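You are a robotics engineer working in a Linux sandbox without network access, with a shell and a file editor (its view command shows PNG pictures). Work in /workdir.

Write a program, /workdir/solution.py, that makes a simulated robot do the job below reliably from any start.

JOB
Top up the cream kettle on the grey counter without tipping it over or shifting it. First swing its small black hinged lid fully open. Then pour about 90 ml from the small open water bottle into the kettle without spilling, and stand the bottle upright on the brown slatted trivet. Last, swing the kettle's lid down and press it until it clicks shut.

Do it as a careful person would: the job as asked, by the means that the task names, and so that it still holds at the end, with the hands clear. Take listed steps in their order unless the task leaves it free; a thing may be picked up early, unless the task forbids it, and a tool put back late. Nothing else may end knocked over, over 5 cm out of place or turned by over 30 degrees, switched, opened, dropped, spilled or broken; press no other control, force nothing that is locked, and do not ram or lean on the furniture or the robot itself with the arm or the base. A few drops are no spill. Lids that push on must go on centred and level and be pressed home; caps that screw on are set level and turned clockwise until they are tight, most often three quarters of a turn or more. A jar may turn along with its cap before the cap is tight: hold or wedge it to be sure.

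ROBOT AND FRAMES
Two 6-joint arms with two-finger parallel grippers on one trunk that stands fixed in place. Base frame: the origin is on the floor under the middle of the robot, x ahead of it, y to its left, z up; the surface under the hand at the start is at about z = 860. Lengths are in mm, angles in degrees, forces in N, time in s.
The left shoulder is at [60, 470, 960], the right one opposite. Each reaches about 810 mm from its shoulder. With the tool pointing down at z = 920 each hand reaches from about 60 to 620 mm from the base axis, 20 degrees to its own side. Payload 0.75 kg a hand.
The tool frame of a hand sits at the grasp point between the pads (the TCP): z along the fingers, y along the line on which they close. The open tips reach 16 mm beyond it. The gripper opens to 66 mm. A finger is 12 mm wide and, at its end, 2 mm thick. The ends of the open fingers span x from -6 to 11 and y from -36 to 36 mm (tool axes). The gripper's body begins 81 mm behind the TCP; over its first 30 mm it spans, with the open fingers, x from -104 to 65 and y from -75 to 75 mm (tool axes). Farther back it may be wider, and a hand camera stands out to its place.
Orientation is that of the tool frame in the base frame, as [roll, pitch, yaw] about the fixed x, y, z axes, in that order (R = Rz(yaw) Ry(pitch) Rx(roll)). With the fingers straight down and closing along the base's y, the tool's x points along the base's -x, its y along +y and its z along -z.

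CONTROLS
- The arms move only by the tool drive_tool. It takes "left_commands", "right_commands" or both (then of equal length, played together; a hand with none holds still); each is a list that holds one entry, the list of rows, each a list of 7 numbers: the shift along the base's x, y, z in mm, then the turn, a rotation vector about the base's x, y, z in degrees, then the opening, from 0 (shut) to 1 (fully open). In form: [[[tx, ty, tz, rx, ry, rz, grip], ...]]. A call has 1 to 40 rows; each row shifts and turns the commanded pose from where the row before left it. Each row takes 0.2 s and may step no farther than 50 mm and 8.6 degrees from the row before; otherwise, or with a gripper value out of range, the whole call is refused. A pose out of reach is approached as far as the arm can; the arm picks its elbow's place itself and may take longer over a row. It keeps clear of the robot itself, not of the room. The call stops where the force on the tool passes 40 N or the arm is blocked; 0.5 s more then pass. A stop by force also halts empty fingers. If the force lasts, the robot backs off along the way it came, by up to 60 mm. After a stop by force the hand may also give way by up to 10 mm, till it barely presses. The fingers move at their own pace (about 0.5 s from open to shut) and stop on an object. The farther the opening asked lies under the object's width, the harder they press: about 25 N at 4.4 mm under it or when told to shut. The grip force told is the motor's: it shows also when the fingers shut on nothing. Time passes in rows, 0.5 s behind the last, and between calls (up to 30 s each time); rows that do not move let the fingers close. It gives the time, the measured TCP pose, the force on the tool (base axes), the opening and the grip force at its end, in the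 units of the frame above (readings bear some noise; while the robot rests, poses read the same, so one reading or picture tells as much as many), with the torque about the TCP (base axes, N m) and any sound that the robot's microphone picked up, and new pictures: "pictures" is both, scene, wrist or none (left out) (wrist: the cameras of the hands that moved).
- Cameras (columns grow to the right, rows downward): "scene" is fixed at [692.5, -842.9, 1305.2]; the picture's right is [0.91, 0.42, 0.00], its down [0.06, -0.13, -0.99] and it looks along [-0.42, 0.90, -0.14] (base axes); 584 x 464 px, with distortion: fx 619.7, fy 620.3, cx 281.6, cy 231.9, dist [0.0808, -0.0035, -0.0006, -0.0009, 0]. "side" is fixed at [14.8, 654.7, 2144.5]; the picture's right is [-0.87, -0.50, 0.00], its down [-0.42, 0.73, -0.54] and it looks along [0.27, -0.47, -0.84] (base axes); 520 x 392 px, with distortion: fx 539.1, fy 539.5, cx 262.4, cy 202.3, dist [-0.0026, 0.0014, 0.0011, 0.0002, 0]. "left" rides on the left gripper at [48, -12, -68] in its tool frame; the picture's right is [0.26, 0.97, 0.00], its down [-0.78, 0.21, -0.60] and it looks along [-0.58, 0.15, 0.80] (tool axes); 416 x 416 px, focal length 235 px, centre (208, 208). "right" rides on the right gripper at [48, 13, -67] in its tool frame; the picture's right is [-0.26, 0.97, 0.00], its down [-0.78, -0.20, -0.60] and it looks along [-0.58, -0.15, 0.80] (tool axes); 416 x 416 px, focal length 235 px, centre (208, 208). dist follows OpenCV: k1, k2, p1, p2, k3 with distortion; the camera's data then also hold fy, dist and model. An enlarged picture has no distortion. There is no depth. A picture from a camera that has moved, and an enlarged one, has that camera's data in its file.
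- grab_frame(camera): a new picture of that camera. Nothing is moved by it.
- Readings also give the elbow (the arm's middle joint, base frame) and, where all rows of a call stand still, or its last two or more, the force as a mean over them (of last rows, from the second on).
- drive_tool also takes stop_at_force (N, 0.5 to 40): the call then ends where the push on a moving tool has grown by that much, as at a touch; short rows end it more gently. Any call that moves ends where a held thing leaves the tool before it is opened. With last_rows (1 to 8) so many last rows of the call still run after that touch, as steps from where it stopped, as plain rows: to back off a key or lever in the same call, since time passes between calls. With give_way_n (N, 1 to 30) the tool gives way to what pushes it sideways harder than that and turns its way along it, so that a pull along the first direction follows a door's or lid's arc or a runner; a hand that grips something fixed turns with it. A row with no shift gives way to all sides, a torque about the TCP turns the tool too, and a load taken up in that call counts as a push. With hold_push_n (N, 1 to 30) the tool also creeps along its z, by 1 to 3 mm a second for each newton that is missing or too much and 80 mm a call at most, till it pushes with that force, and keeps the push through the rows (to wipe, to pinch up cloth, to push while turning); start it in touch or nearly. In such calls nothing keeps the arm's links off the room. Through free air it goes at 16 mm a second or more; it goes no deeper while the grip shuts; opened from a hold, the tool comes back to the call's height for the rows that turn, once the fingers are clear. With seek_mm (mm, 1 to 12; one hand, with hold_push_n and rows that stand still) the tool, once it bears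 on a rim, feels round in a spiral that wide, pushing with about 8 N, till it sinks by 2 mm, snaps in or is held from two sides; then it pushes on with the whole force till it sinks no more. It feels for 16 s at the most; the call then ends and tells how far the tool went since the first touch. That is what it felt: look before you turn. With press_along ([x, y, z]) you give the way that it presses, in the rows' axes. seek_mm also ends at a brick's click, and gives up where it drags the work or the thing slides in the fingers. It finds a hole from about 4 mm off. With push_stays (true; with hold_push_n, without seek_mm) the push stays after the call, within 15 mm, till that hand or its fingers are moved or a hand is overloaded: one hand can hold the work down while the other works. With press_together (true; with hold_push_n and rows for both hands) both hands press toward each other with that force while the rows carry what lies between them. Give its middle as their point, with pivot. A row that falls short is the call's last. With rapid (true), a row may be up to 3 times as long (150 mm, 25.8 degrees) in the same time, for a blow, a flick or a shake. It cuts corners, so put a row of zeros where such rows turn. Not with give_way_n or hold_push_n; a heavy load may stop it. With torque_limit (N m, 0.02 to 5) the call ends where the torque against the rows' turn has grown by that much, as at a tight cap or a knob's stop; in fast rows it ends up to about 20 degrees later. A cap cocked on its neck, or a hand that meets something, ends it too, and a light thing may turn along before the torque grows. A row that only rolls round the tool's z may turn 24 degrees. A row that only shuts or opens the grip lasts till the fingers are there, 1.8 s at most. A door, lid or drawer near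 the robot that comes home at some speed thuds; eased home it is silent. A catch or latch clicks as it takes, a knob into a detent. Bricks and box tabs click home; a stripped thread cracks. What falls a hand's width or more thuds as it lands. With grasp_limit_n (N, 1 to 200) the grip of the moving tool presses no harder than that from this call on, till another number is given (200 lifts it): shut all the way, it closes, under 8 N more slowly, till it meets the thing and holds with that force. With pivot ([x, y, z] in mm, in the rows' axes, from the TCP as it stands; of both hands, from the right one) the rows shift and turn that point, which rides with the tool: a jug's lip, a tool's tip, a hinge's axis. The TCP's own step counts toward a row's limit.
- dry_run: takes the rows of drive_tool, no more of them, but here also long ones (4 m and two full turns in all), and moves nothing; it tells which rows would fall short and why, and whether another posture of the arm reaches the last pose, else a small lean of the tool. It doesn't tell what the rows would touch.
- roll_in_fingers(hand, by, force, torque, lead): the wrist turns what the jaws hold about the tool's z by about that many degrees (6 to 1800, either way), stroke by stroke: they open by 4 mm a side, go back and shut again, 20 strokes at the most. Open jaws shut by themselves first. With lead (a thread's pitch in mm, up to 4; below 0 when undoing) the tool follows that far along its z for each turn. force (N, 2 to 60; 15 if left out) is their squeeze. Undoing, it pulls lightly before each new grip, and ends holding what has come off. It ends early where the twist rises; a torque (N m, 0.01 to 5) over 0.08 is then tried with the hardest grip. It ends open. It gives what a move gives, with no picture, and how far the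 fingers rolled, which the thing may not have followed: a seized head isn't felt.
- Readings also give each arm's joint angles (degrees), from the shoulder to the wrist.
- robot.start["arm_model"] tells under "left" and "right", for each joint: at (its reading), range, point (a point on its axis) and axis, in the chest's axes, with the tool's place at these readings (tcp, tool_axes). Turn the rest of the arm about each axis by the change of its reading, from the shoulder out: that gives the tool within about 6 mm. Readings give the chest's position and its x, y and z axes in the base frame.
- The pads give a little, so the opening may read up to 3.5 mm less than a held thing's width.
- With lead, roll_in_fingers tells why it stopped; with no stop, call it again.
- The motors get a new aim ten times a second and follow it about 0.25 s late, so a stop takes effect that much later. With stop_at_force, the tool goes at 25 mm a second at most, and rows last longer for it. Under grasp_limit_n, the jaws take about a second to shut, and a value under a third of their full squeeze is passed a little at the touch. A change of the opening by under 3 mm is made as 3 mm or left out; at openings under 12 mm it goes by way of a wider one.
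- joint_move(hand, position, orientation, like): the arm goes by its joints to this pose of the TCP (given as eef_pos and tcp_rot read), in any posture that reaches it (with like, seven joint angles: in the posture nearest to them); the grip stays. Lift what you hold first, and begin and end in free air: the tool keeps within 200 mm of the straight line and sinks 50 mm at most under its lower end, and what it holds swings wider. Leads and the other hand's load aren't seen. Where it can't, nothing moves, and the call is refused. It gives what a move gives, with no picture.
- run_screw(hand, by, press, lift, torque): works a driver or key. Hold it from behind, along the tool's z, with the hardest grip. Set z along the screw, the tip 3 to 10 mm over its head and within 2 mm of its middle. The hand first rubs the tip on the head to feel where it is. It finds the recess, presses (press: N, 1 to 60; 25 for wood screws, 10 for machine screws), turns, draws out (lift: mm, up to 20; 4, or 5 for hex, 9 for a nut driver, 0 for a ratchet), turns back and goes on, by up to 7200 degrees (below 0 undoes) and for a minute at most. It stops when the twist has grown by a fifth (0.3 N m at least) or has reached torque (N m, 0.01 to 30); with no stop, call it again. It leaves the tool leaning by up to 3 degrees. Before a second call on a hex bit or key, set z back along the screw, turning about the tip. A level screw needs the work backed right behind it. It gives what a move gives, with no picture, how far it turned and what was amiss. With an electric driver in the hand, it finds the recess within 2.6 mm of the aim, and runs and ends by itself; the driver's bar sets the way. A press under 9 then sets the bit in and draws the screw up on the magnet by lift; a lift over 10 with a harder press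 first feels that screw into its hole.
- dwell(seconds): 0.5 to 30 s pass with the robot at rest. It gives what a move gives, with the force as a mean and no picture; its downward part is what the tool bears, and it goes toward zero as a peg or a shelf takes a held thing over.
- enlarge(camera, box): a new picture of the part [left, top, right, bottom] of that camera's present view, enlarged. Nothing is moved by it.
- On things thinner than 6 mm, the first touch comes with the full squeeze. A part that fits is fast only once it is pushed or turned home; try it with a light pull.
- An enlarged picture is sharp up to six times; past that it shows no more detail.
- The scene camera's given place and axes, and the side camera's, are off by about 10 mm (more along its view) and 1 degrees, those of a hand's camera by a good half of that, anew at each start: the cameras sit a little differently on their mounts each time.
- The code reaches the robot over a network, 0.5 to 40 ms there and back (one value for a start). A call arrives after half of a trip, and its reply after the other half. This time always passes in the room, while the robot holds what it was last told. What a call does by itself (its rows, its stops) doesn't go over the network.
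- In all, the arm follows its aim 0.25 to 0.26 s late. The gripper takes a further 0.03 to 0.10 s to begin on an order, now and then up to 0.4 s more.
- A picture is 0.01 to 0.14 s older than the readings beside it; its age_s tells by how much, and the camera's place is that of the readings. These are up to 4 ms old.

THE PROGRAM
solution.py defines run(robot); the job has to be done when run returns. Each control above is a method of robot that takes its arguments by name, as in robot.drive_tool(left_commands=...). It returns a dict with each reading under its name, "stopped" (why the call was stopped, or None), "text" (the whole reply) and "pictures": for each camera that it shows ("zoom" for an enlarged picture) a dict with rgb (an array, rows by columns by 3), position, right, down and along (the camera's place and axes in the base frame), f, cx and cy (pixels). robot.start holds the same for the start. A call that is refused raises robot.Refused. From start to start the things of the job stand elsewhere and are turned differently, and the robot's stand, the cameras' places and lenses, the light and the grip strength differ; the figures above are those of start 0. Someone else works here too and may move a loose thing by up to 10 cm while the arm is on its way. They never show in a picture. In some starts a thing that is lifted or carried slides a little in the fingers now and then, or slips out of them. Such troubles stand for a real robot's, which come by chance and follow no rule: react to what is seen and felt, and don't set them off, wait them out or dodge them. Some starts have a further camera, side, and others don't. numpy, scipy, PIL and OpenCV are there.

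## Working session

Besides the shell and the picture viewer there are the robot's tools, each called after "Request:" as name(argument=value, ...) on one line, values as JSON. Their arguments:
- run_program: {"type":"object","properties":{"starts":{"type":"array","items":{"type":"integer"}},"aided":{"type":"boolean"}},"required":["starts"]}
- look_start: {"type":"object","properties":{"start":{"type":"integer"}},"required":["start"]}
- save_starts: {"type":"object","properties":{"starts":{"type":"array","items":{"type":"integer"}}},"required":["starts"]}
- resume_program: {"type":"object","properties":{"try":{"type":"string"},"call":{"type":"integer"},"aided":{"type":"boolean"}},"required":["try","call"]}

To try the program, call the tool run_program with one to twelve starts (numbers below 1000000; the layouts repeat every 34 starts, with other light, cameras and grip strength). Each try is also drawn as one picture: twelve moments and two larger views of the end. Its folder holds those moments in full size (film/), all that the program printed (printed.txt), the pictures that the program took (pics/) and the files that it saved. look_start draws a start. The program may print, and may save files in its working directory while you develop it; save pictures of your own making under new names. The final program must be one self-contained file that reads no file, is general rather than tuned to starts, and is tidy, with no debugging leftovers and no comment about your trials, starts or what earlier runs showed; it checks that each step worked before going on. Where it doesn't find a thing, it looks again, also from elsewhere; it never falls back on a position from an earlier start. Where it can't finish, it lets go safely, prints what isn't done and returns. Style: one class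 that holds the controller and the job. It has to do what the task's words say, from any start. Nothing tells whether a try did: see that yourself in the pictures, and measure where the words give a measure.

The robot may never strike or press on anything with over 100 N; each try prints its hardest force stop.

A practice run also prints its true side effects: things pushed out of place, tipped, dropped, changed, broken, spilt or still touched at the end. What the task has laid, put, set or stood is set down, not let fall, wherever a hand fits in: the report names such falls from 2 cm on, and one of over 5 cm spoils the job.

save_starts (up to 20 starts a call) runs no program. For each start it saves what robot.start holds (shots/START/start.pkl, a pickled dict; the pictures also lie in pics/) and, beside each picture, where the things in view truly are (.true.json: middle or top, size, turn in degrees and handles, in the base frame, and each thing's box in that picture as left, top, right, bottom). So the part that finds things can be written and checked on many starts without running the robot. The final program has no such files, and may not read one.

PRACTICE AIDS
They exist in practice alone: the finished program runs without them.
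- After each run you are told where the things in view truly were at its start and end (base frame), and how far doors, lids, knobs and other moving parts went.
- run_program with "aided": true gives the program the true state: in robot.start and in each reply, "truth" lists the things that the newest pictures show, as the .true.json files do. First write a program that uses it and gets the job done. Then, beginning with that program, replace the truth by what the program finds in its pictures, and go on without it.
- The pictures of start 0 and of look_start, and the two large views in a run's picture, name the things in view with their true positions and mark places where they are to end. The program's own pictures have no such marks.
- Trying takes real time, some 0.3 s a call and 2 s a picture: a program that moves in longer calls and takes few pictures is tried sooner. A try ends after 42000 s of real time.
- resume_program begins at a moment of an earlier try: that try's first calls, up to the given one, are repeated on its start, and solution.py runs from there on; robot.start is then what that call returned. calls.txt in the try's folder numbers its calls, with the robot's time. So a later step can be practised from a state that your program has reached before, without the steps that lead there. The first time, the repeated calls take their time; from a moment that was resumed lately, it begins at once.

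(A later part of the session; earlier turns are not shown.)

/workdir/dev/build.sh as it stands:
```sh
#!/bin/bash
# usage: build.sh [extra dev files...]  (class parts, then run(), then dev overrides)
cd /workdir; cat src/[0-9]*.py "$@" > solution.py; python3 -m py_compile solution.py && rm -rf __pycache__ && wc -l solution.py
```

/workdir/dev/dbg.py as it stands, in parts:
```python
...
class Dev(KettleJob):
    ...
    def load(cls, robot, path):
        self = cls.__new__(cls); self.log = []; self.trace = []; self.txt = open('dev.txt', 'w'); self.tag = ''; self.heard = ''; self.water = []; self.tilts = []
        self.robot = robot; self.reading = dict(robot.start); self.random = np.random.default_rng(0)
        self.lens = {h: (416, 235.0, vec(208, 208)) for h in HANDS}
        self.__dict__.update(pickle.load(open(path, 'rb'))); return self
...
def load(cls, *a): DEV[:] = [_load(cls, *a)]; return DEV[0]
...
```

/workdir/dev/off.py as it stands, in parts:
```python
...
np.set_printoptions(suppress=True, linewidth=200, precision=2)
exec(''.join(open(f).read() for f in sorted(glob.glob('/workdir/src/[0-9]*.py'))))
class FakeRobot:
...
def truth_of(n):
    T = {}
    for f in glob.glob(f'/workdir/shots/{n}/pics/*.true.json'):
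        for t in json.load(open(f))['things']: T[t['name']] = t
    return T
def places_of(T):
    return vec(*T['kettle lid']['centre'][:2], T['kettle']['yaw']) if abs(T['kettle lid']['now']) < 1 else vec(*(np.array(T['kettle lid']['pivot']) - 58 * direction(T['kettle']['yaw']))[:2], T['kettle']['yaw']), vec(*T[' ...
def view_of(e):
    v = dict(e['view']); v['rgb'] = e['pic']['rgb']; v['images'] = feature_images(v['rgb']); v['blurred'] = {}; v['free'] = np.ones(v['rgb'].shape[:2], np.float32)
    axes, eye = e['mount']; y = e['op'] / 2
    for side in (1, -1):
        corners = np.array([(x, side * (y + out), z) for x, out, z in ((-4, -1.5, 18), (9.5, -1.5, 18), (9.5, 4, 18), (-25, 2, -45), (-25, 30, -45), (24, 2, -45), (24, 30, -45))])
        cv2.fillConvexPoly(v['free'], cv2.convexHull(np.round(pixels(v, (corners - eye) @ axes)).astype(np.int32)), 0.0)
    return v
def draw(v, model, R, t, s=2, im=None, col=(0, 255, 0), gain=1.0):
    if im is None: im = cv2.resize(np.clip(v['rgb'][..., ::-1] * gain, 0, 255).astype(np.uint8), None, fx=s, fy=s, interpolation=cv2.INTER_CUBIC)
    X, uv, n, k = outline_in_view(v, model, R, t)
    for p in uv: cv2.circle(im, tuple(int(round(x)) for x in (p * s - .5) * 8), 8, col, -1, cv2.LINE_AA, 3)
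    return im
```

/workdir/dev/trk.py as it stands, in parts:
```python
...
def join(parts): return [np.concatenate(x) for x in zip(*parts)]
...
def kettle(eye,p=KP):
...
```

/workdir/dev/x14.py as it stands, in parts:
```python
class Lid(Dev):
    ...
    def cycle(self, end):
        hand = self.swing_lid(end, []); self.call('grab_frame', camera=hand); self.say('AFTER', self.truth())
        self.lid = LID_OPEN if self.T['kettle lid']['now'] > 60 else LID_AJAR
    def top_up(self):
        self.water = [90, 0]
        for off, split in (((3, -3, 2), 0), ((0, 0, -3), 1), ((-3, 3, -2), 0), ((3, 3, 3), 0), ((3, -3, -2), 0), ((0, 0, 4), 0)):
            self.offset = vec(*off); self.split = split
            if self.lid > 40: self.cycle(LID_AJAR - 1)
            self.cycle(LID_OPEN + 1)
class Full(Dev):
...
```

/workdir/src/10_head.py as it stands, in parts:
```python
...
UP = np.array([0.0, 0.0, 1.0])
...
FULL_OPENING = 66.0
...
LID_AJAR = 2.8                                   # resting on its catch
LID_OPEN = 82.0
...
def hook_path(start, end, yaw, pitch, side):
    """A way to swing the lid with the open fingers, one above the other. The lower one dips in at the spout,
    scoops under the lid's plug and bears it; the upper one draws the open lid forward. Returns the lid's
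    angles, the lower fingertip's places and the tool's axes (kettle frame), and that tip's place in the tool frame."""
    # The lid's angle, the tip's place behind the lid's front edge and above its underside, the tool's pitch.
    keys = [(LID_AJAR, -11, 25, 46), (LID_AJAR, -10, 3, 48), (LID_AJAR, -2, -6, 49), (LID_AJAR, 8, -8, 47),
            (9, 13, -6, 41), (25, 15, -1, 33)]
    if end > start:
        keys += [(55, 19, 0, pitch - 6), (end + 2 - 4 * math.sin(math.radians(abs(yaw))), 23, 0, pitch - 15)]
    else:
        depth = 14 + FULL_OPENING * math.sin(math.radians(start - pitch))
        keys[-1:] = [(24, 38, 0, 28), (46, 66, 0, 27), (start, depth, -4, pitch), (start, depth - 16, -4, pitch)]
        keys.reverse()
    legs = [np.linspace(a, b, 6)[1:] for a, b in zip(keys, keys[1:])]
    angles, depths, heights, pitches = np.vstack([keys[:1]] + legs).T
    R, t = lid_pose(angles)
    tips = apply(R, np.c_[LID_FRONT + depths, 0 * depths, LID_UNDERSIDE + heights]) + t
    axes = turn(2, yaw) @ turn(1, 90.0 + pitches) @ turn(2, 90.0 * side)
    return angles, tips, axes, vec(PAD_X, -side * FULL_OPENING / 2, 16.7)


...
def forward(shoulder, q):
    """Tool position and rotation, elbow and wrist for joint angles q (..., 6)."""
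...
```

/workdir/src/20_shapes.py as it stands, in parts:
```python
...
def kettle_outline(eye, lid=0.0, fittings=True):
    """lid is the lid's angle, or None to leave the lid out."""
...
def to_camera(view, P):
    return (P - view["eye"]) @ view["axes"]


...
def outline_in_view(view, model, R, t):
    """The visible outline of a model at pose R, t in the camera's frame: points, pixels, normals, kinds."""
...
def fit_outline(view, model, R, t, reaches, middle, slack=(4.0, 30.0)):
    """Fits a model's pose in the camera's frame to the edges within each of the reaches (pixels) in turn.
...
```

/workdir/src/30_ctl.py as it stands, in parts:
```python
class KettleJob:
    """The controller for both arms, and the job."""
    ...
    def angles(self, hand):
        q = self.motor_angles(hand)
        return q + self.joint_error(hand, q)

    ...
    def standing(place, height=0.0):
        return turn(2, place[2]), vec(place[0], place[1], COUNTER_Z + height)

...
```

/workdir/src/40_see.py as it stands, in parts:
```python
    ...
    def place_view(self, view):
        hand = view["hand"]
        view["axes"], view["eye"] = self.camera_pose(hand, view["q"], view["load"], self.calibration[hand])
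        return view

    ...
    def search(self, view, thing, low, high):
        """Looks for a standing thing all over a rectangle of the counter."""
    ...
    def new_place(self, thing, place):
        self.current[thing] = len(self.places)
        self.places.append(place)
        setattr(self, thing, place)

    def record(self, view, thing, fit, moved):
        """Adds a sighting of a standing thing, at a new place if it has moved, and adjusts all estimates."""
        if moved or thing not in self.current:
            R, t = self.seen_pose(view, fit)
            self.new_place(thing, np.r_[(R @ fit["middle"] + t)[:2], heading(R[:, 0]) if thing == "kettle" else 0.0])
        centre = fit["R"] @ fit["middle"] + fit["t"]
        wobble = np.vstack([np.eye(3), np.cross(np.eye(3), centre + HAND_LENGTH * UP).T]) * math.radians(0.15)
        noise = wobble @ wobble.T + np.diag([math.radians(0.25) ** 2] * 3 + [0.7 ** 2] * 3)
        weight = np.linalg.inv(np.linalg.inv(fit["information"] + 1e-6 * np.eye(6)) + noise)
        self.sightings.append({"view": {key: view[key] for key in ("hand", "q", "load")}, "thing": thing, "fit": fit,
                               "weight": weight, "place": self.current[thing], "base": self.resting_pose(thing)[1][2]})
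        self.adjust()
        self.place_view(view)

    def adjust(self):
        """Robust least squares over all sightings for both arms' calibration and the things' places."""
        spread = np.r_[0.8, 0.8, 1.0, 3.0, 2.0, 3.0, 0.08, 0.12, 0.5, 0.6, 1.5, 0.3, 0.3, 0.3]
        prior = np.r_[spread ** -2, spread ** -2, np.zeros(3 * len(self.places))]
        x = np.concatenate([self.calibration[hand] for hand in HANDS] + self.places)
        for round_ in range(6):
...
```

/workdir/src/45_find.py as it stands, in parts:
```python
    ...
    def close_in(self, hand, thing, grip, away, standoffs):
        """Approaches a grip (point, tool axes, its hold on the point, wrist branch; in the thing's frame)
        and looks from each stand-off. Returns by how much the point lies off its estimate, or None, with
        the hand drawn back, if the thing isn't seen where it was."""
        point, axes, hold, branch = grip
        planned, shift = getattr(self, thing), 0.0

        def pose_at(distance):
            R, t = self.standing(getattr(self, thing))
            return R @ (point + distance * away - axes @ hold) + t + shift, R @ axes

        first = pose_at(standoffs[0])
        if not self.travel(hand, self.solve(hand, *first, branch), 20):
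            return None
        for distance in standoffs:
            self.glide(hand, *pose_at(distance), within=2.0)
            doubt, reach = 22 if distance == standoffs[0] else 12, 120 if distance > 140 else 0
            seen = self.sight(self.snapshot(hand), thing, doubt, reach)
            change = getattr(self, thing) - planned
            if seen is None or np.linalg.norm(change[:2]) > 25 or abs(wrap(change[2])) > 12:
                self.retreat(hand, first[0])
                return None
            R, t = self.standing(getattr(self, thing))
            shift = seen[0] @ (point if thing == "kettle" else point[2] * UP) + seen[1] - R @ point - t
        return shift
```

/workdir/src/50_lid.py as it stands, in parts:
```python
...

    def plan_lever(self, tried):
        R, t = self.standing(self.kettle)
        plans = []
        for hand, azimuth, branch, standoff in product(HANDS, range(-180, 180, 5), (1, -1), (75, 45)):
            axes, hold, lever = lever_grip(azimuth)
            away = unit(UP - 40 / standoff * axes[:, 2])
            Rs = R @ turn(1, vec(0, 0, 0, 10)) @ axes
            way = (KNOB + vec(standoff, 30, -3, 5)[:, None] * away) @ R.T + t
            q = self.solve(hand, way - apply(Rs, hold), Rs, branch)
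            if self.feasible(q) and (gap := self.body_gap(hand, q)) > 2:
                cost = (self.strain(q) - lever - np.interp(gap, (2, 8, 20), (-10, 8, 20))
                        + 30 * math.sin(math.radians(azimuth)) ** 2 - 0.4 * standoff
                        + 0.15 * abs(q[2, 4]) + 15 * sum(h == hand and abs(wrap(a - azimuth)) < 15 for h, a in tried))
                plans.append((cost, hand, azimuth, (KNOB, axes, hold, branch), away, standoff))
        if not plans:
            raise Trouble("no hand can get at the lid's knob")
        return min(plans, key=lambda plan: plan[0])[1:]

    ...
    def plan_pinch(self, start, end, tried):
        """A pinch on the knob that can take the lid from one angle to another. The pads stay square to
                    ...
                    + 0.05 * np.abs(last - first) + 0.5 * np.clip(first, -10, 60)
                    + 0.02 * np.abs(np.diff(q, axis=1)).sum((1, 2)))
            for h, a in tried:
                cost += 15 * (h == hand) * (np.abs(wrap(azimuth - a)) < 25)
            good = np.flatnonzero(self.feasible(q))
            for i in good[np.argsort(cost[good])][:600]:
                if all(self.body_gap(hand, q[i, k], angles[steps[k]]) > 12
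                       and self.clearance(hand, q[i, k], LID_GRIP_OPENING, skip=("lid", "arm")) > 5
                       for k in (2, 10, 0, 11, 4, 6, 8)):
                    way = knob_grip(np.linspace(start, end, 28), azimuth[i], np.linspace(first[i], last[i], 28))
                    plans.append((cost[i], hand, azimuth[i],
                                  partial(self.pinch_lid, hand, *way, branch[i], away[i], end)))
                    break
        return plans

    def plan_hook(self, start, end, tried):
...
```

```bash
cd /workdir; ls runs/*/dev.txt | wc -l; python3 - <<'E'
import glob,re,numpy as np
allm=[]
for f in sorted(glob.glob('/workdir/runs/0[23]*/dev.txt')):
    L=[(l.split()[0],m.group(2),m.group(1),int(m.group(3))) for l in open(f) if (m:=re.search(r' rec (\w) (\w) q\S+ mis (\d+)',l))]
    for th in 'kb':
        s=[x for x in L if x[1]==th]; allm+=[x[3] for x in s]
        for a,b in zip(s,s[1:]):
            if min(a[3],b[3])>25: print(f.split('/')[-2],th,a,b)
allm=np.array(allm); print(len(allm),np.percentile(allm,[50,75,90,95,99]))
E
grep -n "FAILED\|NONE" runs/0[23]*/dev.txt | grep "sight\|close_in" | cut -c1-90 | head -40; grep -B3 -A3 "NONE" runs/036_start52/dev.txt | cut -c1-160
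```

```text
102
024_start52 k ('[133', 'k', 'r', 104) ('[138', 'k', 'r', 67)
024_start52 k ('[138', 'k', 'r', 67) ('[141', 'k', 'r', 70)
024_start52 k ('[141', 'k', 'r', 70) ('[154', 'k', 'r', 164)
024_start52 k ('[154', 'k', 'r', 164) ('[160', 'k', 'r', 116)
024_start52 k ('[160', 'k', 'r', 116) ('[166', 'k', 'r', 135)
024_start52 k ('[166', 'k', 'r', 135) ('[177', 'k', 'r', 66)
024_start52 k ('[177', 'k', 'r', 66) ('[179', 'k', 'r', 73)
024_start52 k ('[179', 'k', 'r', 73) ('[184', 'k', 'r', 105)
024_start52 k ('[184', 'k', 'r', 105) ('[187', 'k', 'r', 102)
024_start52 k ('[187', 'k', 'r', 102) ('[200', 'k', 'r', 146)
024_start52 k ('[200', 'k', 'r', 146) ('[204', 'k', 'r', 97)
024_start81 k ('[112', 'k', 'r', 34) ('[114', 'k', 'r', 35)
025_start36 k ('[360', 'k', 'r', 30) ('[363', 'k', 'r', 26)
025_start36 k ('[363', 'k', 'r', 26) ('[376', 'k', 'r', 26)
025_start39 k ('[308', 'k', 'r', 33) ('[311', 'k', 'r', 71)
025_start47 k ('[242', 'k', 'r', 48) ('[245', 'k', 'r', 59)
025_start52 k ('[81', 'k', 'r', 56) ('[83', 'k', 'r', 42)
025_start52 k ('[281', 'k', 'l', 72) ('[283', 'k', 'l', 35)
025_start54 k ('[114', 'k', 'r', 78) ('[116', 'k', 'r', 71)
025_start54 k ('[292', 'k', 'r', 32) ('[296', 'k', 'r', 29)
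025_start57 k ('[187', 'k', 'r', 31) ('[252', 'k', 'l', 48)
026_start108 k ('[77', 'k', 'r', 26) ('[82', 'k', 'r', 29)
026_start109 k ('[663', 'k', 'r', 32) ('[666', 'k', 'r', 40)
026_start111 k ('[99', 'k', 'r', 122) ('[135', 'k', 'l', 66)
026_start116 k ('[108', 'k', 'r', 39) ('[152', 'k', 'r', 38)
026_start117 k ('[108', 'k', 'r', 80) ('[149', 'k', 'r', 49)
027_start145 k ('[81', 'k', 'r', 50) ('[84', 'k', 'r', 42)
027_start145 k ('[84', 'k', 'r', 42) ('[86', 'k', 'r', 31)
027_start145 k ('[86', 'k', 'r', 31) ('[92', 'k', 'r', 33)
027_start145 k ('[109', 'k', 'r', 54) ('[152', 'k', 'l', 36)
027_start145 k ('[294', 'k', 'r', 40) ('[297', 'k', 'r', 38)
027_start145 k ('[297', 'k', 'r', 38) ('[311', 'k', 'r', 28)
028_start235 k ('[267', 'k', 'r', 26) ('[281', 'k', 'r', 93)
029_start210 k ('[112', 'k', 'r', 33) ('[174', 'k', 'r', 29)
029_start217 k ('[227', 'k', 'r', 19284) ('[237', 'k', 'r', 16268)
029_start217 k ('[237', 'k', 'r', 16268) ('[240', 'k', 'r', 13408)
029_start217 k ('[240', 'k', 'r', 13408) ('[243', 'k', 'r', 7678)
029_start217 k ('[243', 'k', 'r', 7678) ('[245', 'k', 'r', 4500)
029_start217 k ('[245', 'k', 'r', 4500) ('[250', 'k', 'r', 266)
036_start277 k ('[289', 'k', 'r', 93) ('[291', 'k', 'r', 117)
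036_start277 k ('[291', 'k', 'r', 117) ('[308', 'k', 'r', 112)
036_start277 k ('[308', 'k', 'r', 112) ('[310', 'k', 'r', 145)
036_start277 k ('[310', 'k', 'r', 145) ('[322', 'k', 'r', 83)
036_start277 k ('[322', 'k', 'r', 83) ('[324', 'k', 'r', 105)
036_start52 k ('[84', 'k', 'r', 35) ('[87', 'k', 'r', 26)
036_start52 k ('[112', 'k', 'l', 27) ('[114', 'k', 'l', 33)
037_start283 k ('[249', 'k', 'r', 61) ('[251', 'k', 'r', 90)
037_start54 k ('[196', 'k', 'r', 57) ('[198', 'k', 'r', 43)
037_start54 k ('[198', 'k', 'r', 43) ('[213', 'k', 'r', 159)
2594 [ 3.    6.   12.   23.   97.07]
runs/022_start34/dev.txt:29:[89] sight FAILED
runs/022_start34/dev.txt:30:[90] close_in NONE
runs/022_start36/dev.txt:41:[129] sight FAILED
runs/022_start36/dev.txt:42:[130] close_in NONE
runs/022_start36/dev.txt:48:[142] sight FAILED
runs/022_start36/dev.txt:49:[143] close_in NONE
runs/023_start36/dev.txt:33:[129 183 12m] sight FAILED
runs/023_start36/dev.txt:34:[130 185 12m] close_in NONE
runs/023_start36/dev.txt:44:[167 239 16m] sight FAILED
runs/023_start36/dev.txt:45:[168 240 16m] close_in NONE
runs/023_start42/dev.txt:26:[95 126 8m] sight FAILED
runs/023_start42/dev.txt:27:[96 128 8m] close_in NONE
runs/023_start42/dev.txt:31:[105 138 9m] sight FAILED
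runs/023_start42/dev.txt:32:[106 140 9m] close_in NONE
runs/023_start42/dev.txt:42:[142 189 12m] sight FAILED
runs/023_start42/dev.txt:43:[143 190 12m] close_in NONE
runs/023_start47/dev.txt:26:[97 137 10m] sight FAILED
runs/023_start47/dev.txt:27:[98 140 10m] close_in NONE
runs/023_start47/dev.txt:31:[106 147 10m] sight FAILED
runs/023_start47/dev.txt:32:[107 149 10m] close_in NONE
runs/023_start47/dev.txt:42:[149 202 14m] sight FAILED
runs/023_start47/dev.txt:43:[150 203 14m] close_in NONE
runs/024_start52/dev.txt:85:[224 334 22m] sight FAILED
runs/024_start52/dev.txt:86:[225 336 22m] close_in NONE
runs/024_start54/dev.txt:46:[101 144 26m] sight FAILED
runs/024_start54/dev.txt:49:[103 147 39m] sight FAILED
runs/024_start54/dev.txt:55:[108 156 46m] sight FAILED
runs/024_start54/dev.txt:58:[110 159 48m] sight FAILED
runs/024_start54/dev.txt:62:[115 166 51m] sight FAILED
runs/024_start64/dev.txt:59:[134 205 24m] sight FAILED
runs/024_start64/dev.txt:61:[136 208 25m] sight FAILED
runs/024_start64/dev.txt:63:[139 213 25m] sight FAILED
runs/024_start64/dev.txt:64:[143 220 26m] sight FAILED
runs/024_start64/dev.txt:65:[145 223 26m] sight FAILED
runs/029_start207/dev.txt:50:[145 203 8m] sight FAILED
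runs/029_start207/dev.txt:51:[146 204 8m] close_in NONE
runs/029_start207/dev.txt:78:[277 365 17m] sight FAILED
runs/029_start207/dev.txt:79:[278 366 17m] close_in NONE
runs/029_start210/dev.txt:20:[57 86 3m] sight FAILED
runs/029_start210/dev.txt:21:[58 87 3m] close_in NONE
[95 126 5m] measure_lid 2.23 TRUE lid 2.9 kshift [-1.5 -2.  -3. ] tilt 0
[102 137 5m]  rec l k q0.93/38 mis 11 pre [-4.  2.  2.] ('err', array([ 1.1, -2.9,  2.1])) 
[107 141 5m] sight FAILED
[108 142 5m] close_in NONE
[108 142 5m] pinch_lid left F [16.7, -17.1, 1.6] T [-0.21, -0.32, 0.16] op 65.9 gf 0.1
[112 147 6m]  rec l k q0.72/102 mis 27 pre [-1.  0.  0.] ('err', array([ 1.4, -2.8,  2. ])) 
[112 147 6m]   lid view 0.85 1.75
--
[114 148 6m] measure_lid 2.70 TRUE lid 2.9 kshift [-1.5 -2.  -3. ] tilt 0
[118 153 6m]  rec l k q0.93/38 mis 6 pre [-3.  2.  1.] ('err', array([ 1. , -2.1,  2. ])) 
[120 155 6m] sight FAILED
[121 157 6m] close_in NONE
[121 157 6m] pinch_lid left F [16.0, -16.2, 2.8] T [-0.15, -0.27, 0.1] op 65.9 gf 0.0
[124 161 6m]  rec l k q0.80/143 mis 23 pre [ 1. -0. -1.] ('err', array([ 1.5, -2.2,  1.8])) 
[124 161 6m]   lid view 0.81 2.00
--
[126 162 6m]   lid view 0.87 3.50
[126 162 6m] measure_lid 2.80 TRUE lid 2.9 kshift [-1.5 -2.  -3. ] tilt 0
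[132 171 6m] sight FAILED
[133 172 7m] close_in NONE
[133 172 7m] pinch_lid left F [-5.9, 13.4, 0.0] T [-0.08, 0.04, -0.36] op 65.9 gf 0.1
[135 173 7m]  rec l k q0.79/138 mis 20 pre [ 2.  2. -1.] ('err', array([ 1.8, -2.1,  1.7])) 
[135 173 7m]   lid view 0.84 2.00
```

```bash
cd /workdir; grep -n "FAILED\|NONE" runs/0[23][1-9]*/dev.txt runs/030*/dev.txt | grep "close_in" | grep -v "022\|023\|024" | cut -c1-90; sed -n '/^\[95 /,/^\[165 /p' runs/036_start52/dev.txt | cut -c1-140 | tail -16; cat > /tmp/f1.py <<'E'
exec(open('/workdir/dev/off.py').read())
ims=[]
for run,ns in (('036_start52',(102,107,120,132)),('037_start54',(213,215))):
    log=pickle.load(open(f'/workdir/runs/{run}/log.pkl','rb'))
    for e in log:
        if e['n'] in ns:
            v=view_of(e); R,t=KettleJob.standing(e['kettle']); model=partial(kettle_outline,lid=e['lid'])
            R,t=v['axes'].T@R,to_camera(v,t)
            im=draw(v,model,R,t,s=1.5,col=(0,0,255))
            fit=fit_outline(v,model,R,t,(12,12,8,4,3,3,2,2),160*UP,(3,20))
            print(run,e['n'],len(outline_in_view(v,model,R,t)[0]), fit and (fit['quality'],fit['support']))
            if fit: im=draw(v,model,fit['R'],fit['t'],s=1.5,im=im)
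            ims.append(im)
cv2.imwrite('/tmp/m.png',np.vstack([np.hstack(ims[:3]),np.hstack(ims[3:])]))
E
python3 /tmp/f1.py
```

```text
runs/029_start207/dev.txt:51:[146 204 8m] close_in NONE
runs/029_start207/dev.txt:79:[278 366 17m] close_in NONE
runs/029_start210/dev.txt:21:[58 87 3m] close_in NONE
runs/029_start210/dev.txt:49:[138 194 8m] close_in NONE
runs/029_start212/dev.txt:21:[64 98 4m] close_in NONE
runs/029_start212/dev.txt:49:[137 192 8m] close_in NONE
runs/029_start217/dev.txt:52:[139 190 8m] close_in NONE
runs/029_start217/dev.txt:71:[208 272 13m] close_in NONE
runs/029_start217/dev.txt:85:[234 312 15m] close_in NONE
runs/029_start217/dev.txt:97:[251 338 16m] close_in NONE
runs/029_start236/dev.txt:22:[66 96 4m] close_in NONE
runs/029_start236/dev.txt:56:[143 196 9m] close_in NONE
runs/029_start237/dev.txt:21:[75 110 5m] close_in NONE
runs/029_start237/dev.txt:51:[154 208 9m] close_in NONE
runs/036_start52/dev.txt:35:[108 142 5m] close_in NONE
runs/036_start52/dev.txt:44:[121 157 6m] close_in NONE
runs/036_start52/dev.txt:52:[133 172 7m] close_in NONE
runs/037_start54/dev.txt:76:[216 316 11m] close_in NONE
runs/030_start217/dev.txt:27:[83 120 5m] close_in NONE
runs/030_start218/dev.txt:26:[74 103 4m] close_in NONE
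runs/030_start225/dev.txt:27:[90 131 5m] close_in NONE
runs/030_start236/dev.txt:27:[75 109 4m] close_in NONE
[285 379 40m]  rec l b q0.88/121 mis 1 pre [-3.  3.  8.] ('err', array([1.8, 1.5, 0. ])) 
[288 382 40m] search_trivet 0.70 [ -5.   6. 181.]
[292 389 40m] top_up POURED 90.46 [398.0, 263.0, 972.0] [405.0, 265.0, 864.0]
[294 391 40m] REFUSED joint_move it found no way there; nothing moved
[303 400 40m]  rec l k q0.76/82 mis 7 pre [ 1. -2.  1.] ('err', array([ 1.8, -1.8,  1.5])) 
[305 402 41m]  rec l k q0.81/82 mis 2 pre [ 1. -1. -1.] ('err', array([ 2. , -2. ,  1.4])) 
[305 402 41m] close_in [ 1.5 -0.4 -0.4]
[309 407 41m] pinch_knob F [-9.7, 6.6, 1.3] T [0.08, -0.02, -0.13] op 22.7 gf 32.8
[311 412 41m] WORKED mid TRUE lid 38.2 kshift [-1.5 -1.  -3. ] tilt 0
[313 416 41m] WORKED end TRUE lid 2.6 kshift [-1.5 -4.  -1. ] tilt 1
[318 419 42m] TEXT heard: click
[319 419 42m] WORKED before leaving TRUE lid -0.0 kshift [-4. -3. -2.] tilt 1
[323 425 42m] pinch_lid left F [18.6, -18.3, 3.5] T [0.34, 0.26, -0.17] op 65.9 gf 0.1
[327 430 42m]  rec l k q0.84/153 mis 9 pre [ 1. -3. -0.] ('err', array([ 3.6, -0.1,  0.4])) 
[327 430 42m]   lid view 0.91 0.25
[327 430 42m] measure_lid 0.25 TRUE lid -0.0 kshift [-3. -4. -2.] tilt 0
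036_start52 102 43 (0.9268292784690857, 38.0)
036_start52 107 15 None
036_start52 120 14 None
036_start52 132 11 None
037_start54 213 72 (0.7365144491195679, 63.340240478515625)
037_start54 215 81 (0.5590859651565552, 45.28596496582031)
```

View /tmp/m.png

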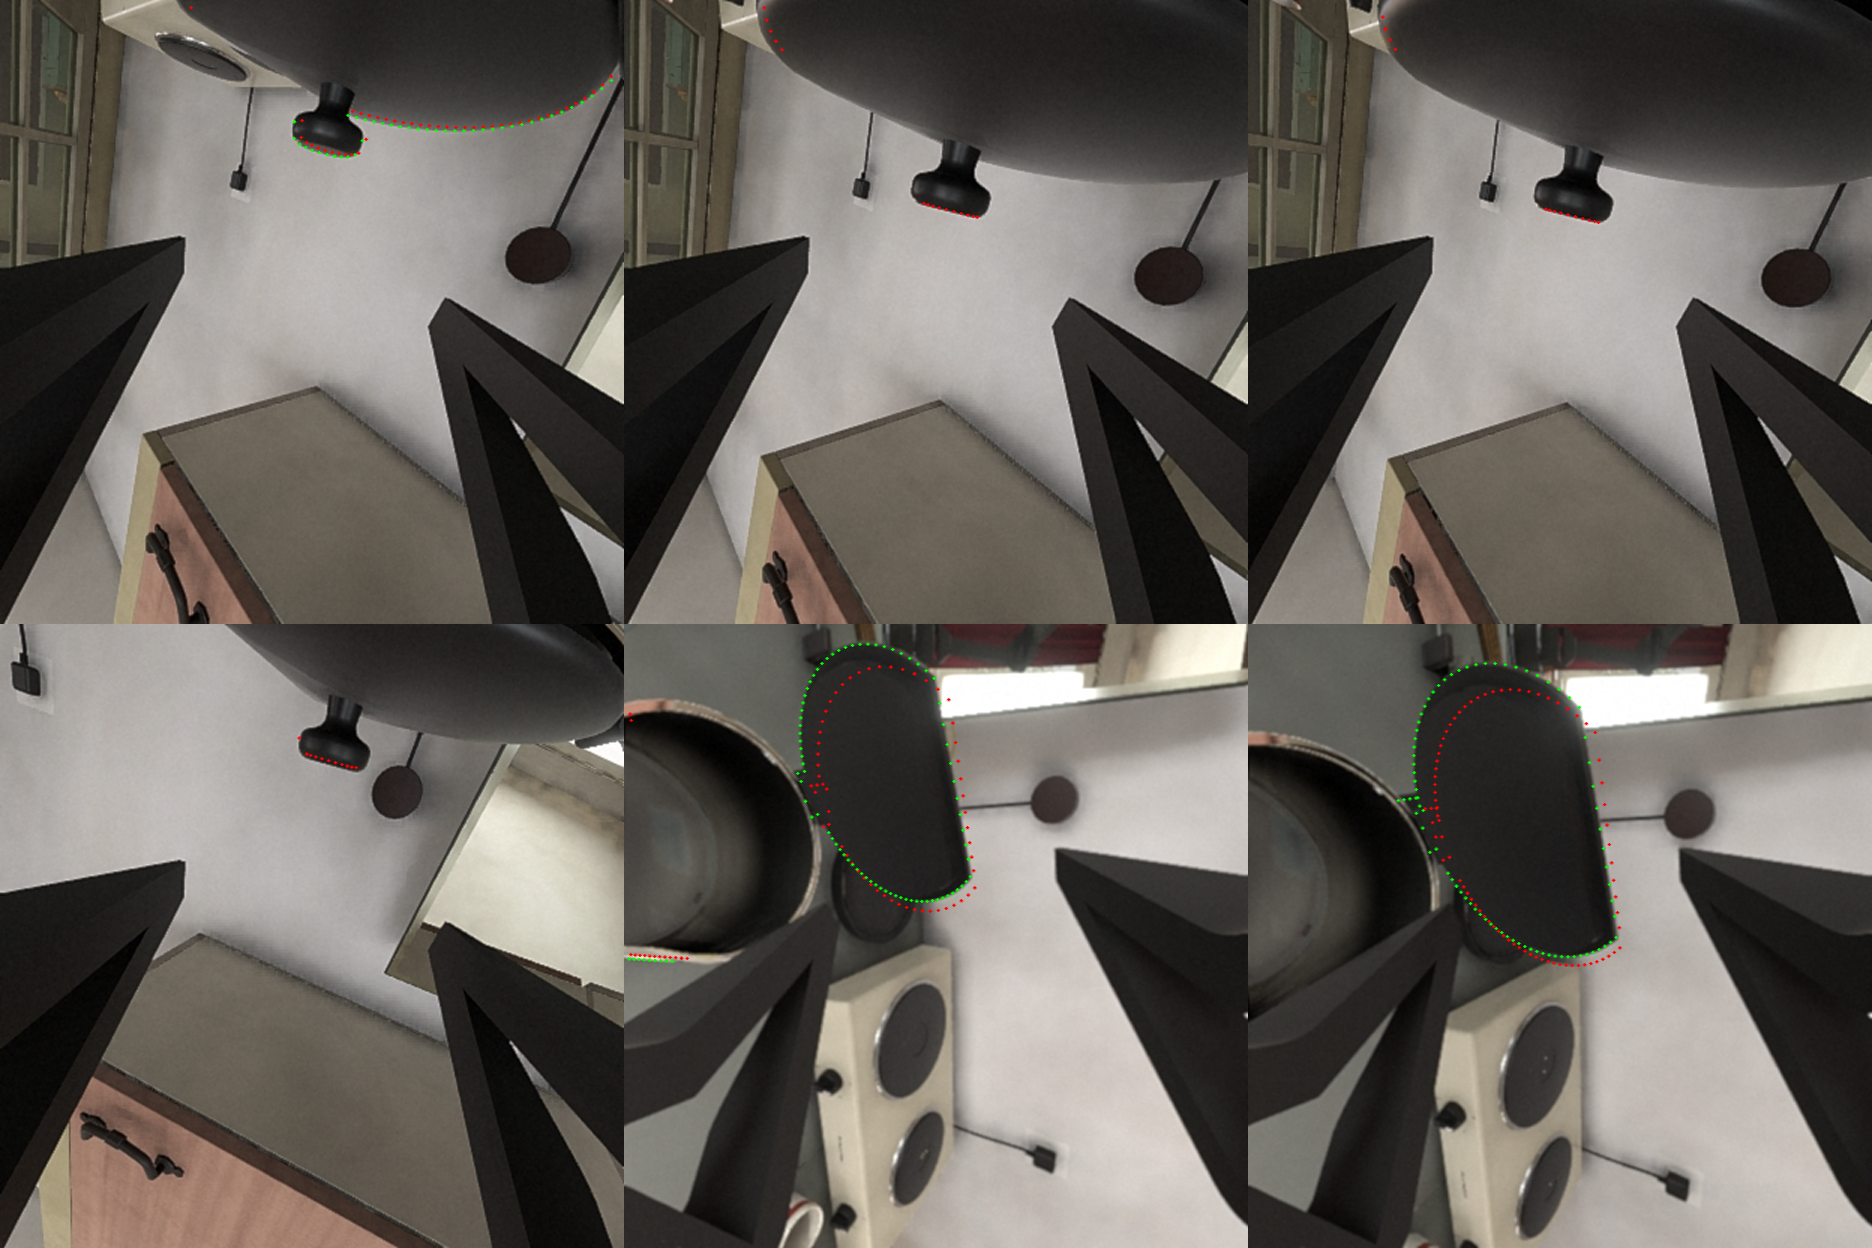

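```bash
cd /workdir; cp -r src dev/src_037; python3 - <<'E'
def sub(p,a,b):
    s=open(p).read(); assert s.count(a)==1,(p,a,s.count(a)); open(p,'w').write(s.replace(a,b))
H='src/10_head.py'; s=open(H).read()
i=s.index("    keys = [(LID_AJAR, -11, 25, 46)"); j=s.index("    legs = [np.linspace")
s=s[:i]+'''    if end > start:
        keys = [(LID_AJAR, -11, 25, 46), (LID_AJAR, -10, 3, 48), (LID_AJAR, -2, -6, 49), (LID_AJAR, 8, -8, 47),
                (9, 13, -6, 41), (25, 15, -1, 33), (55, 19, 0, pitch - 6),
                (end + 2 - 4 * math.sin(math.radians(abs(yaw))), 23, 0, pitch - 15)]
    else:
        depth = 14 + FULL_OPENING * math.sin(math.radians(start - pitch))
        keys = [(start, depth - 16, -4, pitch), (start, depth, -4, pitch), (46, 66, 0, 27), (24, 38, 0, 28),
                (12, 16, -2, 34), (8, 3, -2, 36), (8, -12, 0, 36)]
'''+s[j:]
open(H,'w').write(s)
sub('src/40_see.py','''        self.adjust()
        self.place_view(view)
''','''        self.adjust()
        latest = [sighting for sighting in self.sightings if sighting["place"] == self.current[thing]][-2:]
        if len(latest) == 2 and fit["support"] > 80 and min(sighting["misfit"] for sighting in latest) > 40:
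            self.new_place(thing, getattr(self, thing))
            latest[0]["place"] = latest[1]["place"] = self.current[thing]
            self.adjust()
        self.place_view(view)
''')
sub('src/40_see.py','''"""Adds a sighting of a standing thing, at a new place if it has moved, and adjusts all estimates."""''',
'''"""Adds a sighting of a standing thing, at a new place if it has moved, and adjusts all estimates.
        Two sightings in a row that disagree with the earlier ones tell of a slight move."""''')
sub('src/50_lid.py','''    def plan_lever(self, tried):''','''    def sees_kettle(self, hand, q):
        """Whether a hand's camera has enough of the kettle's outline in view at the joint angles q."""
        (R, t), (p, tool) = self.standing(self.kettle), forward(self.shoulder[hand], q)[:2]
        (axes, eye), (size, f, _) = self.mount[hand], self.lens[hand]
        eye = (p + tool @ eye - t) @ R
        P, _, _, seen = kettle_outline(eye, self.lid)
        X = (P[seen] - eye) @ R.T @ tool @ axes
        return (f * np.abs(X[:, :2]).max(1) < X[:, 2] * size / 2).sum() > 32

    def plan_lever(self, tried):''')
sub('src/50_lid.py','''                       for k in (2, 10, 0, 11, 4, 6, 8)):
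''','''                       for k in (2, 10, 0, 11, 4, 6, 8)) and all(self.sees_kettle(hand, pose) for pose in q[i, :2]):
''')
E
cat > /tmp/hk5.py <<'E'
import sys
src = sys.argv[1]
exec(open('/workdir/dev/off.py').read().replace('/workdir/src/', '/workdir/%s/' % src))
for n in range(34):
    J = KettleJob(FakeRobot(n)); J.kettle, J.bottle, J.trivet = places_of(truth_of(n))
    out = []
    for lid, end in ((LID_AJAR, 83), (LID_OPEN, 1.8), (LID_AJAR, 1.8)):
        J.lid = lid
        if end < 10: J.bottle = J.trivet.copy()
        p = J.plan_pinch(lid, end, []); b = min(p, key=lambda x: x[0], default=(999,'-',0))
        out.append('pinch %4.0f %s %3d' % (b[0], b[1][0], b[2]))
    print(n, J.kettle.round(), ' | '.join(out), flush=True)
E
(timeout 560 python3 /tmp/hk5.py src > /tmp/new.txt &  timeout 560 python3 /tmp/hk5.py dev/src_037 > /tmp/old.txt; wait); diff /tmp/old.txt /tmp/new.txt; wc -l /tmp/old.txt /tmp/new.txt
```

```text
19c19
< 18 [562. -55.  90.] pinch   94 l 220 | pinch   71 l 220 | pinch    5 r 110
---
> 18 [562. -55.  90.] pinch  999 -   0 | pinch   71 l 220 | pinch    5 r 110
  34 /tmp/old.txt
  34 /tmp/new.txt
  68 total
```

```bash
cd /workdir; python3 - <<'E'
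def sub(p,a,b):
    s=open(p).read(); assert s.count(a)==1,(p,a,s.count(a)); open(p,'w').write(s.replace(a,b))
sub('src/50_lid.py',"and all(self.sees_kettle(hand, pose) for pose in q[i, :2]):","and self.sees_kettle(hand, q[i, 0]):")
sub('src/45_find.py','''            change = getattr(self, thing) - planned
''','''            if seen is None and thing == "kettle" and distance < standoffs[0]:
                if not self.sees_kettle(hand, self.angles(hand)):
                    break
            change = getattr(self, thing) - planned
''')
E
sed -n '/^\[13[5-9] /,/^\[17[0-9] /p' runs/036_start52/dev.txt | cut -c1-140 | head -14; grep "pinch_lid\|hook_lid\|measure_lid" runs/025_start52/dev.txt | cut -c1-120
cat > /tmp/hk6.py <<'E'
exec(open('/workdir/dev/off.py').read())
rng=np.random.default_rng(1)
for k in range(10):
    J = KettleJob(FakeRobot(18)); J.kettle, J.bottle, J.trivet = places_of(truth_of(18))
    if k: J.kettle = J.kettle + rng.normal(size=3)*(4,4,2.5)
    out = []
    for lid, end in ((LID_AJAR, 83), (LID_OPEN, 1.8)):
        J.lid = lid
        if end < 10: J.bottle = J.trivet.copy()
        p = J.plan_pinch(lid, end, []); b = min(p, key=lambda x: x[0], default=(999,'-',0)); h = min(J.plan_hook(lid,end,[]), key=lambda x: x[0], default=(999,'-',0))
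        out.append('pinch %4.0f %s %3d hook %4.0f %s' % (b[0], b[1][0], b[2], h[0], h[1][0]))
    print(J.kettle.round(), ' | '.join(out), flush=True)
E
timeout 500 python3 /tmp/hk6.py
```

```text
[135 173 7m]  rec l k q0.79/138 mis 20 pre [ 2.  2. -1.] ('err', array([ 1.8, -2.1,  1.7])) 
[135 173 7m]   lid view 0.84 2.00
[137 175 7m]  rec l k q0.79/127 mis 25 pre [-3.  0.  0.] ('err', array([ 1.6, -1.6,  1.7])) 
[137 175 7m]   lid view 0.62 3.00
[137 175 7m] measure_lid 2.35 TRUE lid 2.9 kshift [-1.5 -2.  -3. ] tilt 0
[143 182 7m]  rec r k q0.77/81 mis 4 pre [-2. -1. -1.] ('err', array([ 1.7, -1.5,  1.7])) 
[145 184 7m]  rec r k q0.73/65 mis 2 pre [-1. -1.  0.] ('err', array([ 1.7, -1.4,  1.7])) 
[145 184 7m] close_in [-1.7 -0.3  0.3]
[152 196 7m] WORKED mid TRUE lid 2.9 kshift [-1.5 -2.  -3. ] tilt 0
[154 204 8m] WORKED end TRUE lid 82.0 kshift [-1.5  0.  -3. ] tilt 1
[156 208 8m] hook_lid right [ 0.6 -0.4 -0.7] 29.00 1 F [20.4, 11.4, 8.0] T [-0.27, 0.15, 0.23] op 65.9 gf 0.1
[159 211 8m]  rec r k q0.92/143 mis 14 pre [ 0. -1.  1.] ('err', array([ 1.3, -1.6,  1.6])) 
[159 211 8m]   lid view 0.98 83.00
[159 211 8m] measure_lid 83.00 TRUE lid 81.9 kshift [-1.5 -2.  -3. ] tilt 0
[91 120 5m] measure_lid 2.26 TRUE lid 2.9 kshift [-2.5 -2.  -3. ] tilt 0
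[105 147 6m] hook_lid right [ 0.7 -0.4 -0.6] 29.00 1 F [16.4, 11.1, 3.5] T [-0.13, -0.09, -0.06] op 65.6 gf 0.1
[108 150 6m] measure_lid 2.25 TRUE lid 2.9 kshift [-2.5 -2.  -3. ] tilt 0
[121 175 7m] hook_lid right [ 0.7 -0.4 -0.6] -29.00 1 F [14.4, 10.8, 2.9] T [-0.04, -0.16, -0.28] op 65.6 gf 0.1
[124 178 7m] measure_lid 86.00 TRUE lid 82.0 kshift [-3.  -0.9 -4. ] tilt 0
[277 401 52m] pinch_lid left F [18.2, -15.3, 1.5] T [0.21, 0.35, -0.16] op 65.9 gf 0.1
[283 407 52m] measure_lid -0.08 TRUE lid -0.0 kshift [-4.  -2.9 -4. ] tilt 0
[562. -55.  90.] pinch   94 l 220 hook  135 r | pinch   71 l 220 hook  146 r
[563. -52.  91.] pinch   92 l 220 hook  142 r | pinch   69 l 220 hook  999 -
[557. -51.  91.] pinch   87 l 220 hook  133 r | pinch   63 l 220 hook  143 r
[560. -53.  91.] pinch   90 l 220 hook  136 r | pinch   67 l 220 hook  146 r
[563. -55.  91.] pinch   95 l 220 hook  141 r | pinch   72 l 220 hook  149 r
[559. -56.  89.] pinch   91 l 220 hook  127 r | pinch   61 l  40 hook  140 r
[564. -55.  89.] pinch   95 l 220 hook  136 r | pinch   66 l  40 hook  149 r
[559. -56.  90.] pinch   92 l 220 hook  129 r | pinch   69 l 220 hook  140 r
[561. -50.  93.] pinch   89 l 220 hook  146 r | pinch   65 l 220 hook  999 -
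[551. -63.  90.] pinch   92 l 220 hook  113 r | pinch   68 l 220 hook  123 r
```

```bash
cd /workdir; timeout 500 python3 dev/hook2d.py | tail -6; python3 /tmp/hk4.py src; python3 - <<'E'
p='dev/x14.py'; s=open(p).read()
s=s.replace("""            if self.lid > 40: self.cycle(LID_AJAR - 1)
            self.cycle(LID_OPEN + 1)""","""            if self.lid > 40: self.cycle(LID_AJAR - 1)
            if self.lid < 40: self.cycle(LID_OPEN + 1)""").replace("((0, 0, -3), 1)","((0, 0, -4), 0)")
open(p,'w').write(s)
E
dev/build.sh dev/dbg.py dev/x14.py
```

```text
82 pitch 30 stick 50 end 3 3 3 3 3 3 3 3 3 | jam 0 1 0 0 0 0 0 0 0 | fall 23 23 22 23 23 23 23 23 23 | spout 10 12 15 15 13 9 6 5 8 | upper 22 21 22 28 28 23 21 21 21 |
82 pitch 30 stick 78 end 3 3 3 3 3 3 3 3 3 | jam 0 1 0 0 0 0 0 0 0 | fall 13 9 12 15 16 16 12 9 7 | spout 10 12 15 15 13 9 6 5 8 | upper 22 21 22 24 24 23 21 21 21 |
82 pitch 36 stick 50 end 3 3 3 3 3 3 3 3 3 | jam 0 1 0 0 0 0 0 0 0 | fall 23 23 22 23 23 23 23 23 23 | spout 10 12 15 15 13 9 6 5 8 | upper 22 21 22 28 28 23 21 21 21 |
82 pitch 36 stick 78 end 3 3 3 3 3 3 3 3 3 | jam 0 1 0 0 0 0 0 0 0 | fall 16 12 15 17 19 18 16 14 12 | spout 10 12 15 15 13 9 6 5 8 | upper 22 21 22 24 24 23 21 21 21 |
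82 pitch 42 stick 50 end 3 3 3 3 3 3 3 3 3 | jam 0 1 0 0 0 0 0 0 0 | fall 23 23 22 23 23 23 23 23 23 | spout 10 12 15 15 13 9 6 5 8 | upper 22 21 22 28 28 23 21 21 21 |
82 pitch 42 stick 78 end 3 3 3 3 3 3 3 3 3 | jam 0 1 0 0 0 0 0 0 0 | fall 17 14 16 19 21 20 18 16 14 | spout 10 12 15 15 13 9 6 5 8 | upper 22 21 22 24 24 23 21 21 21 |
5 [ 532. -242.    6.] pinch  999 hook   35 n 70 HOOK r yaw   0 | pinch  999 hook   36 n 74 HOOK r yaw   0
11 [ 485. -219.   17.] pinch  999 hook   35 n 71 HOOK r yaw   0 | pinch  999 hook   35 n 77 HOOK r yaw   0
20 [ 602. -180.   18.] pinch  999 hook   46 n 72 HOOK r yaw   0 | pinch  999 hook   72 n 32 HOOK r yaw   8
30 [ 542. -264.   -4.] pinch  999 hook   35 n 69 HOOK r yaw   0 | pinch  999 hook   36 n 64 HOOK r yaw   0
2169 solution.py
```

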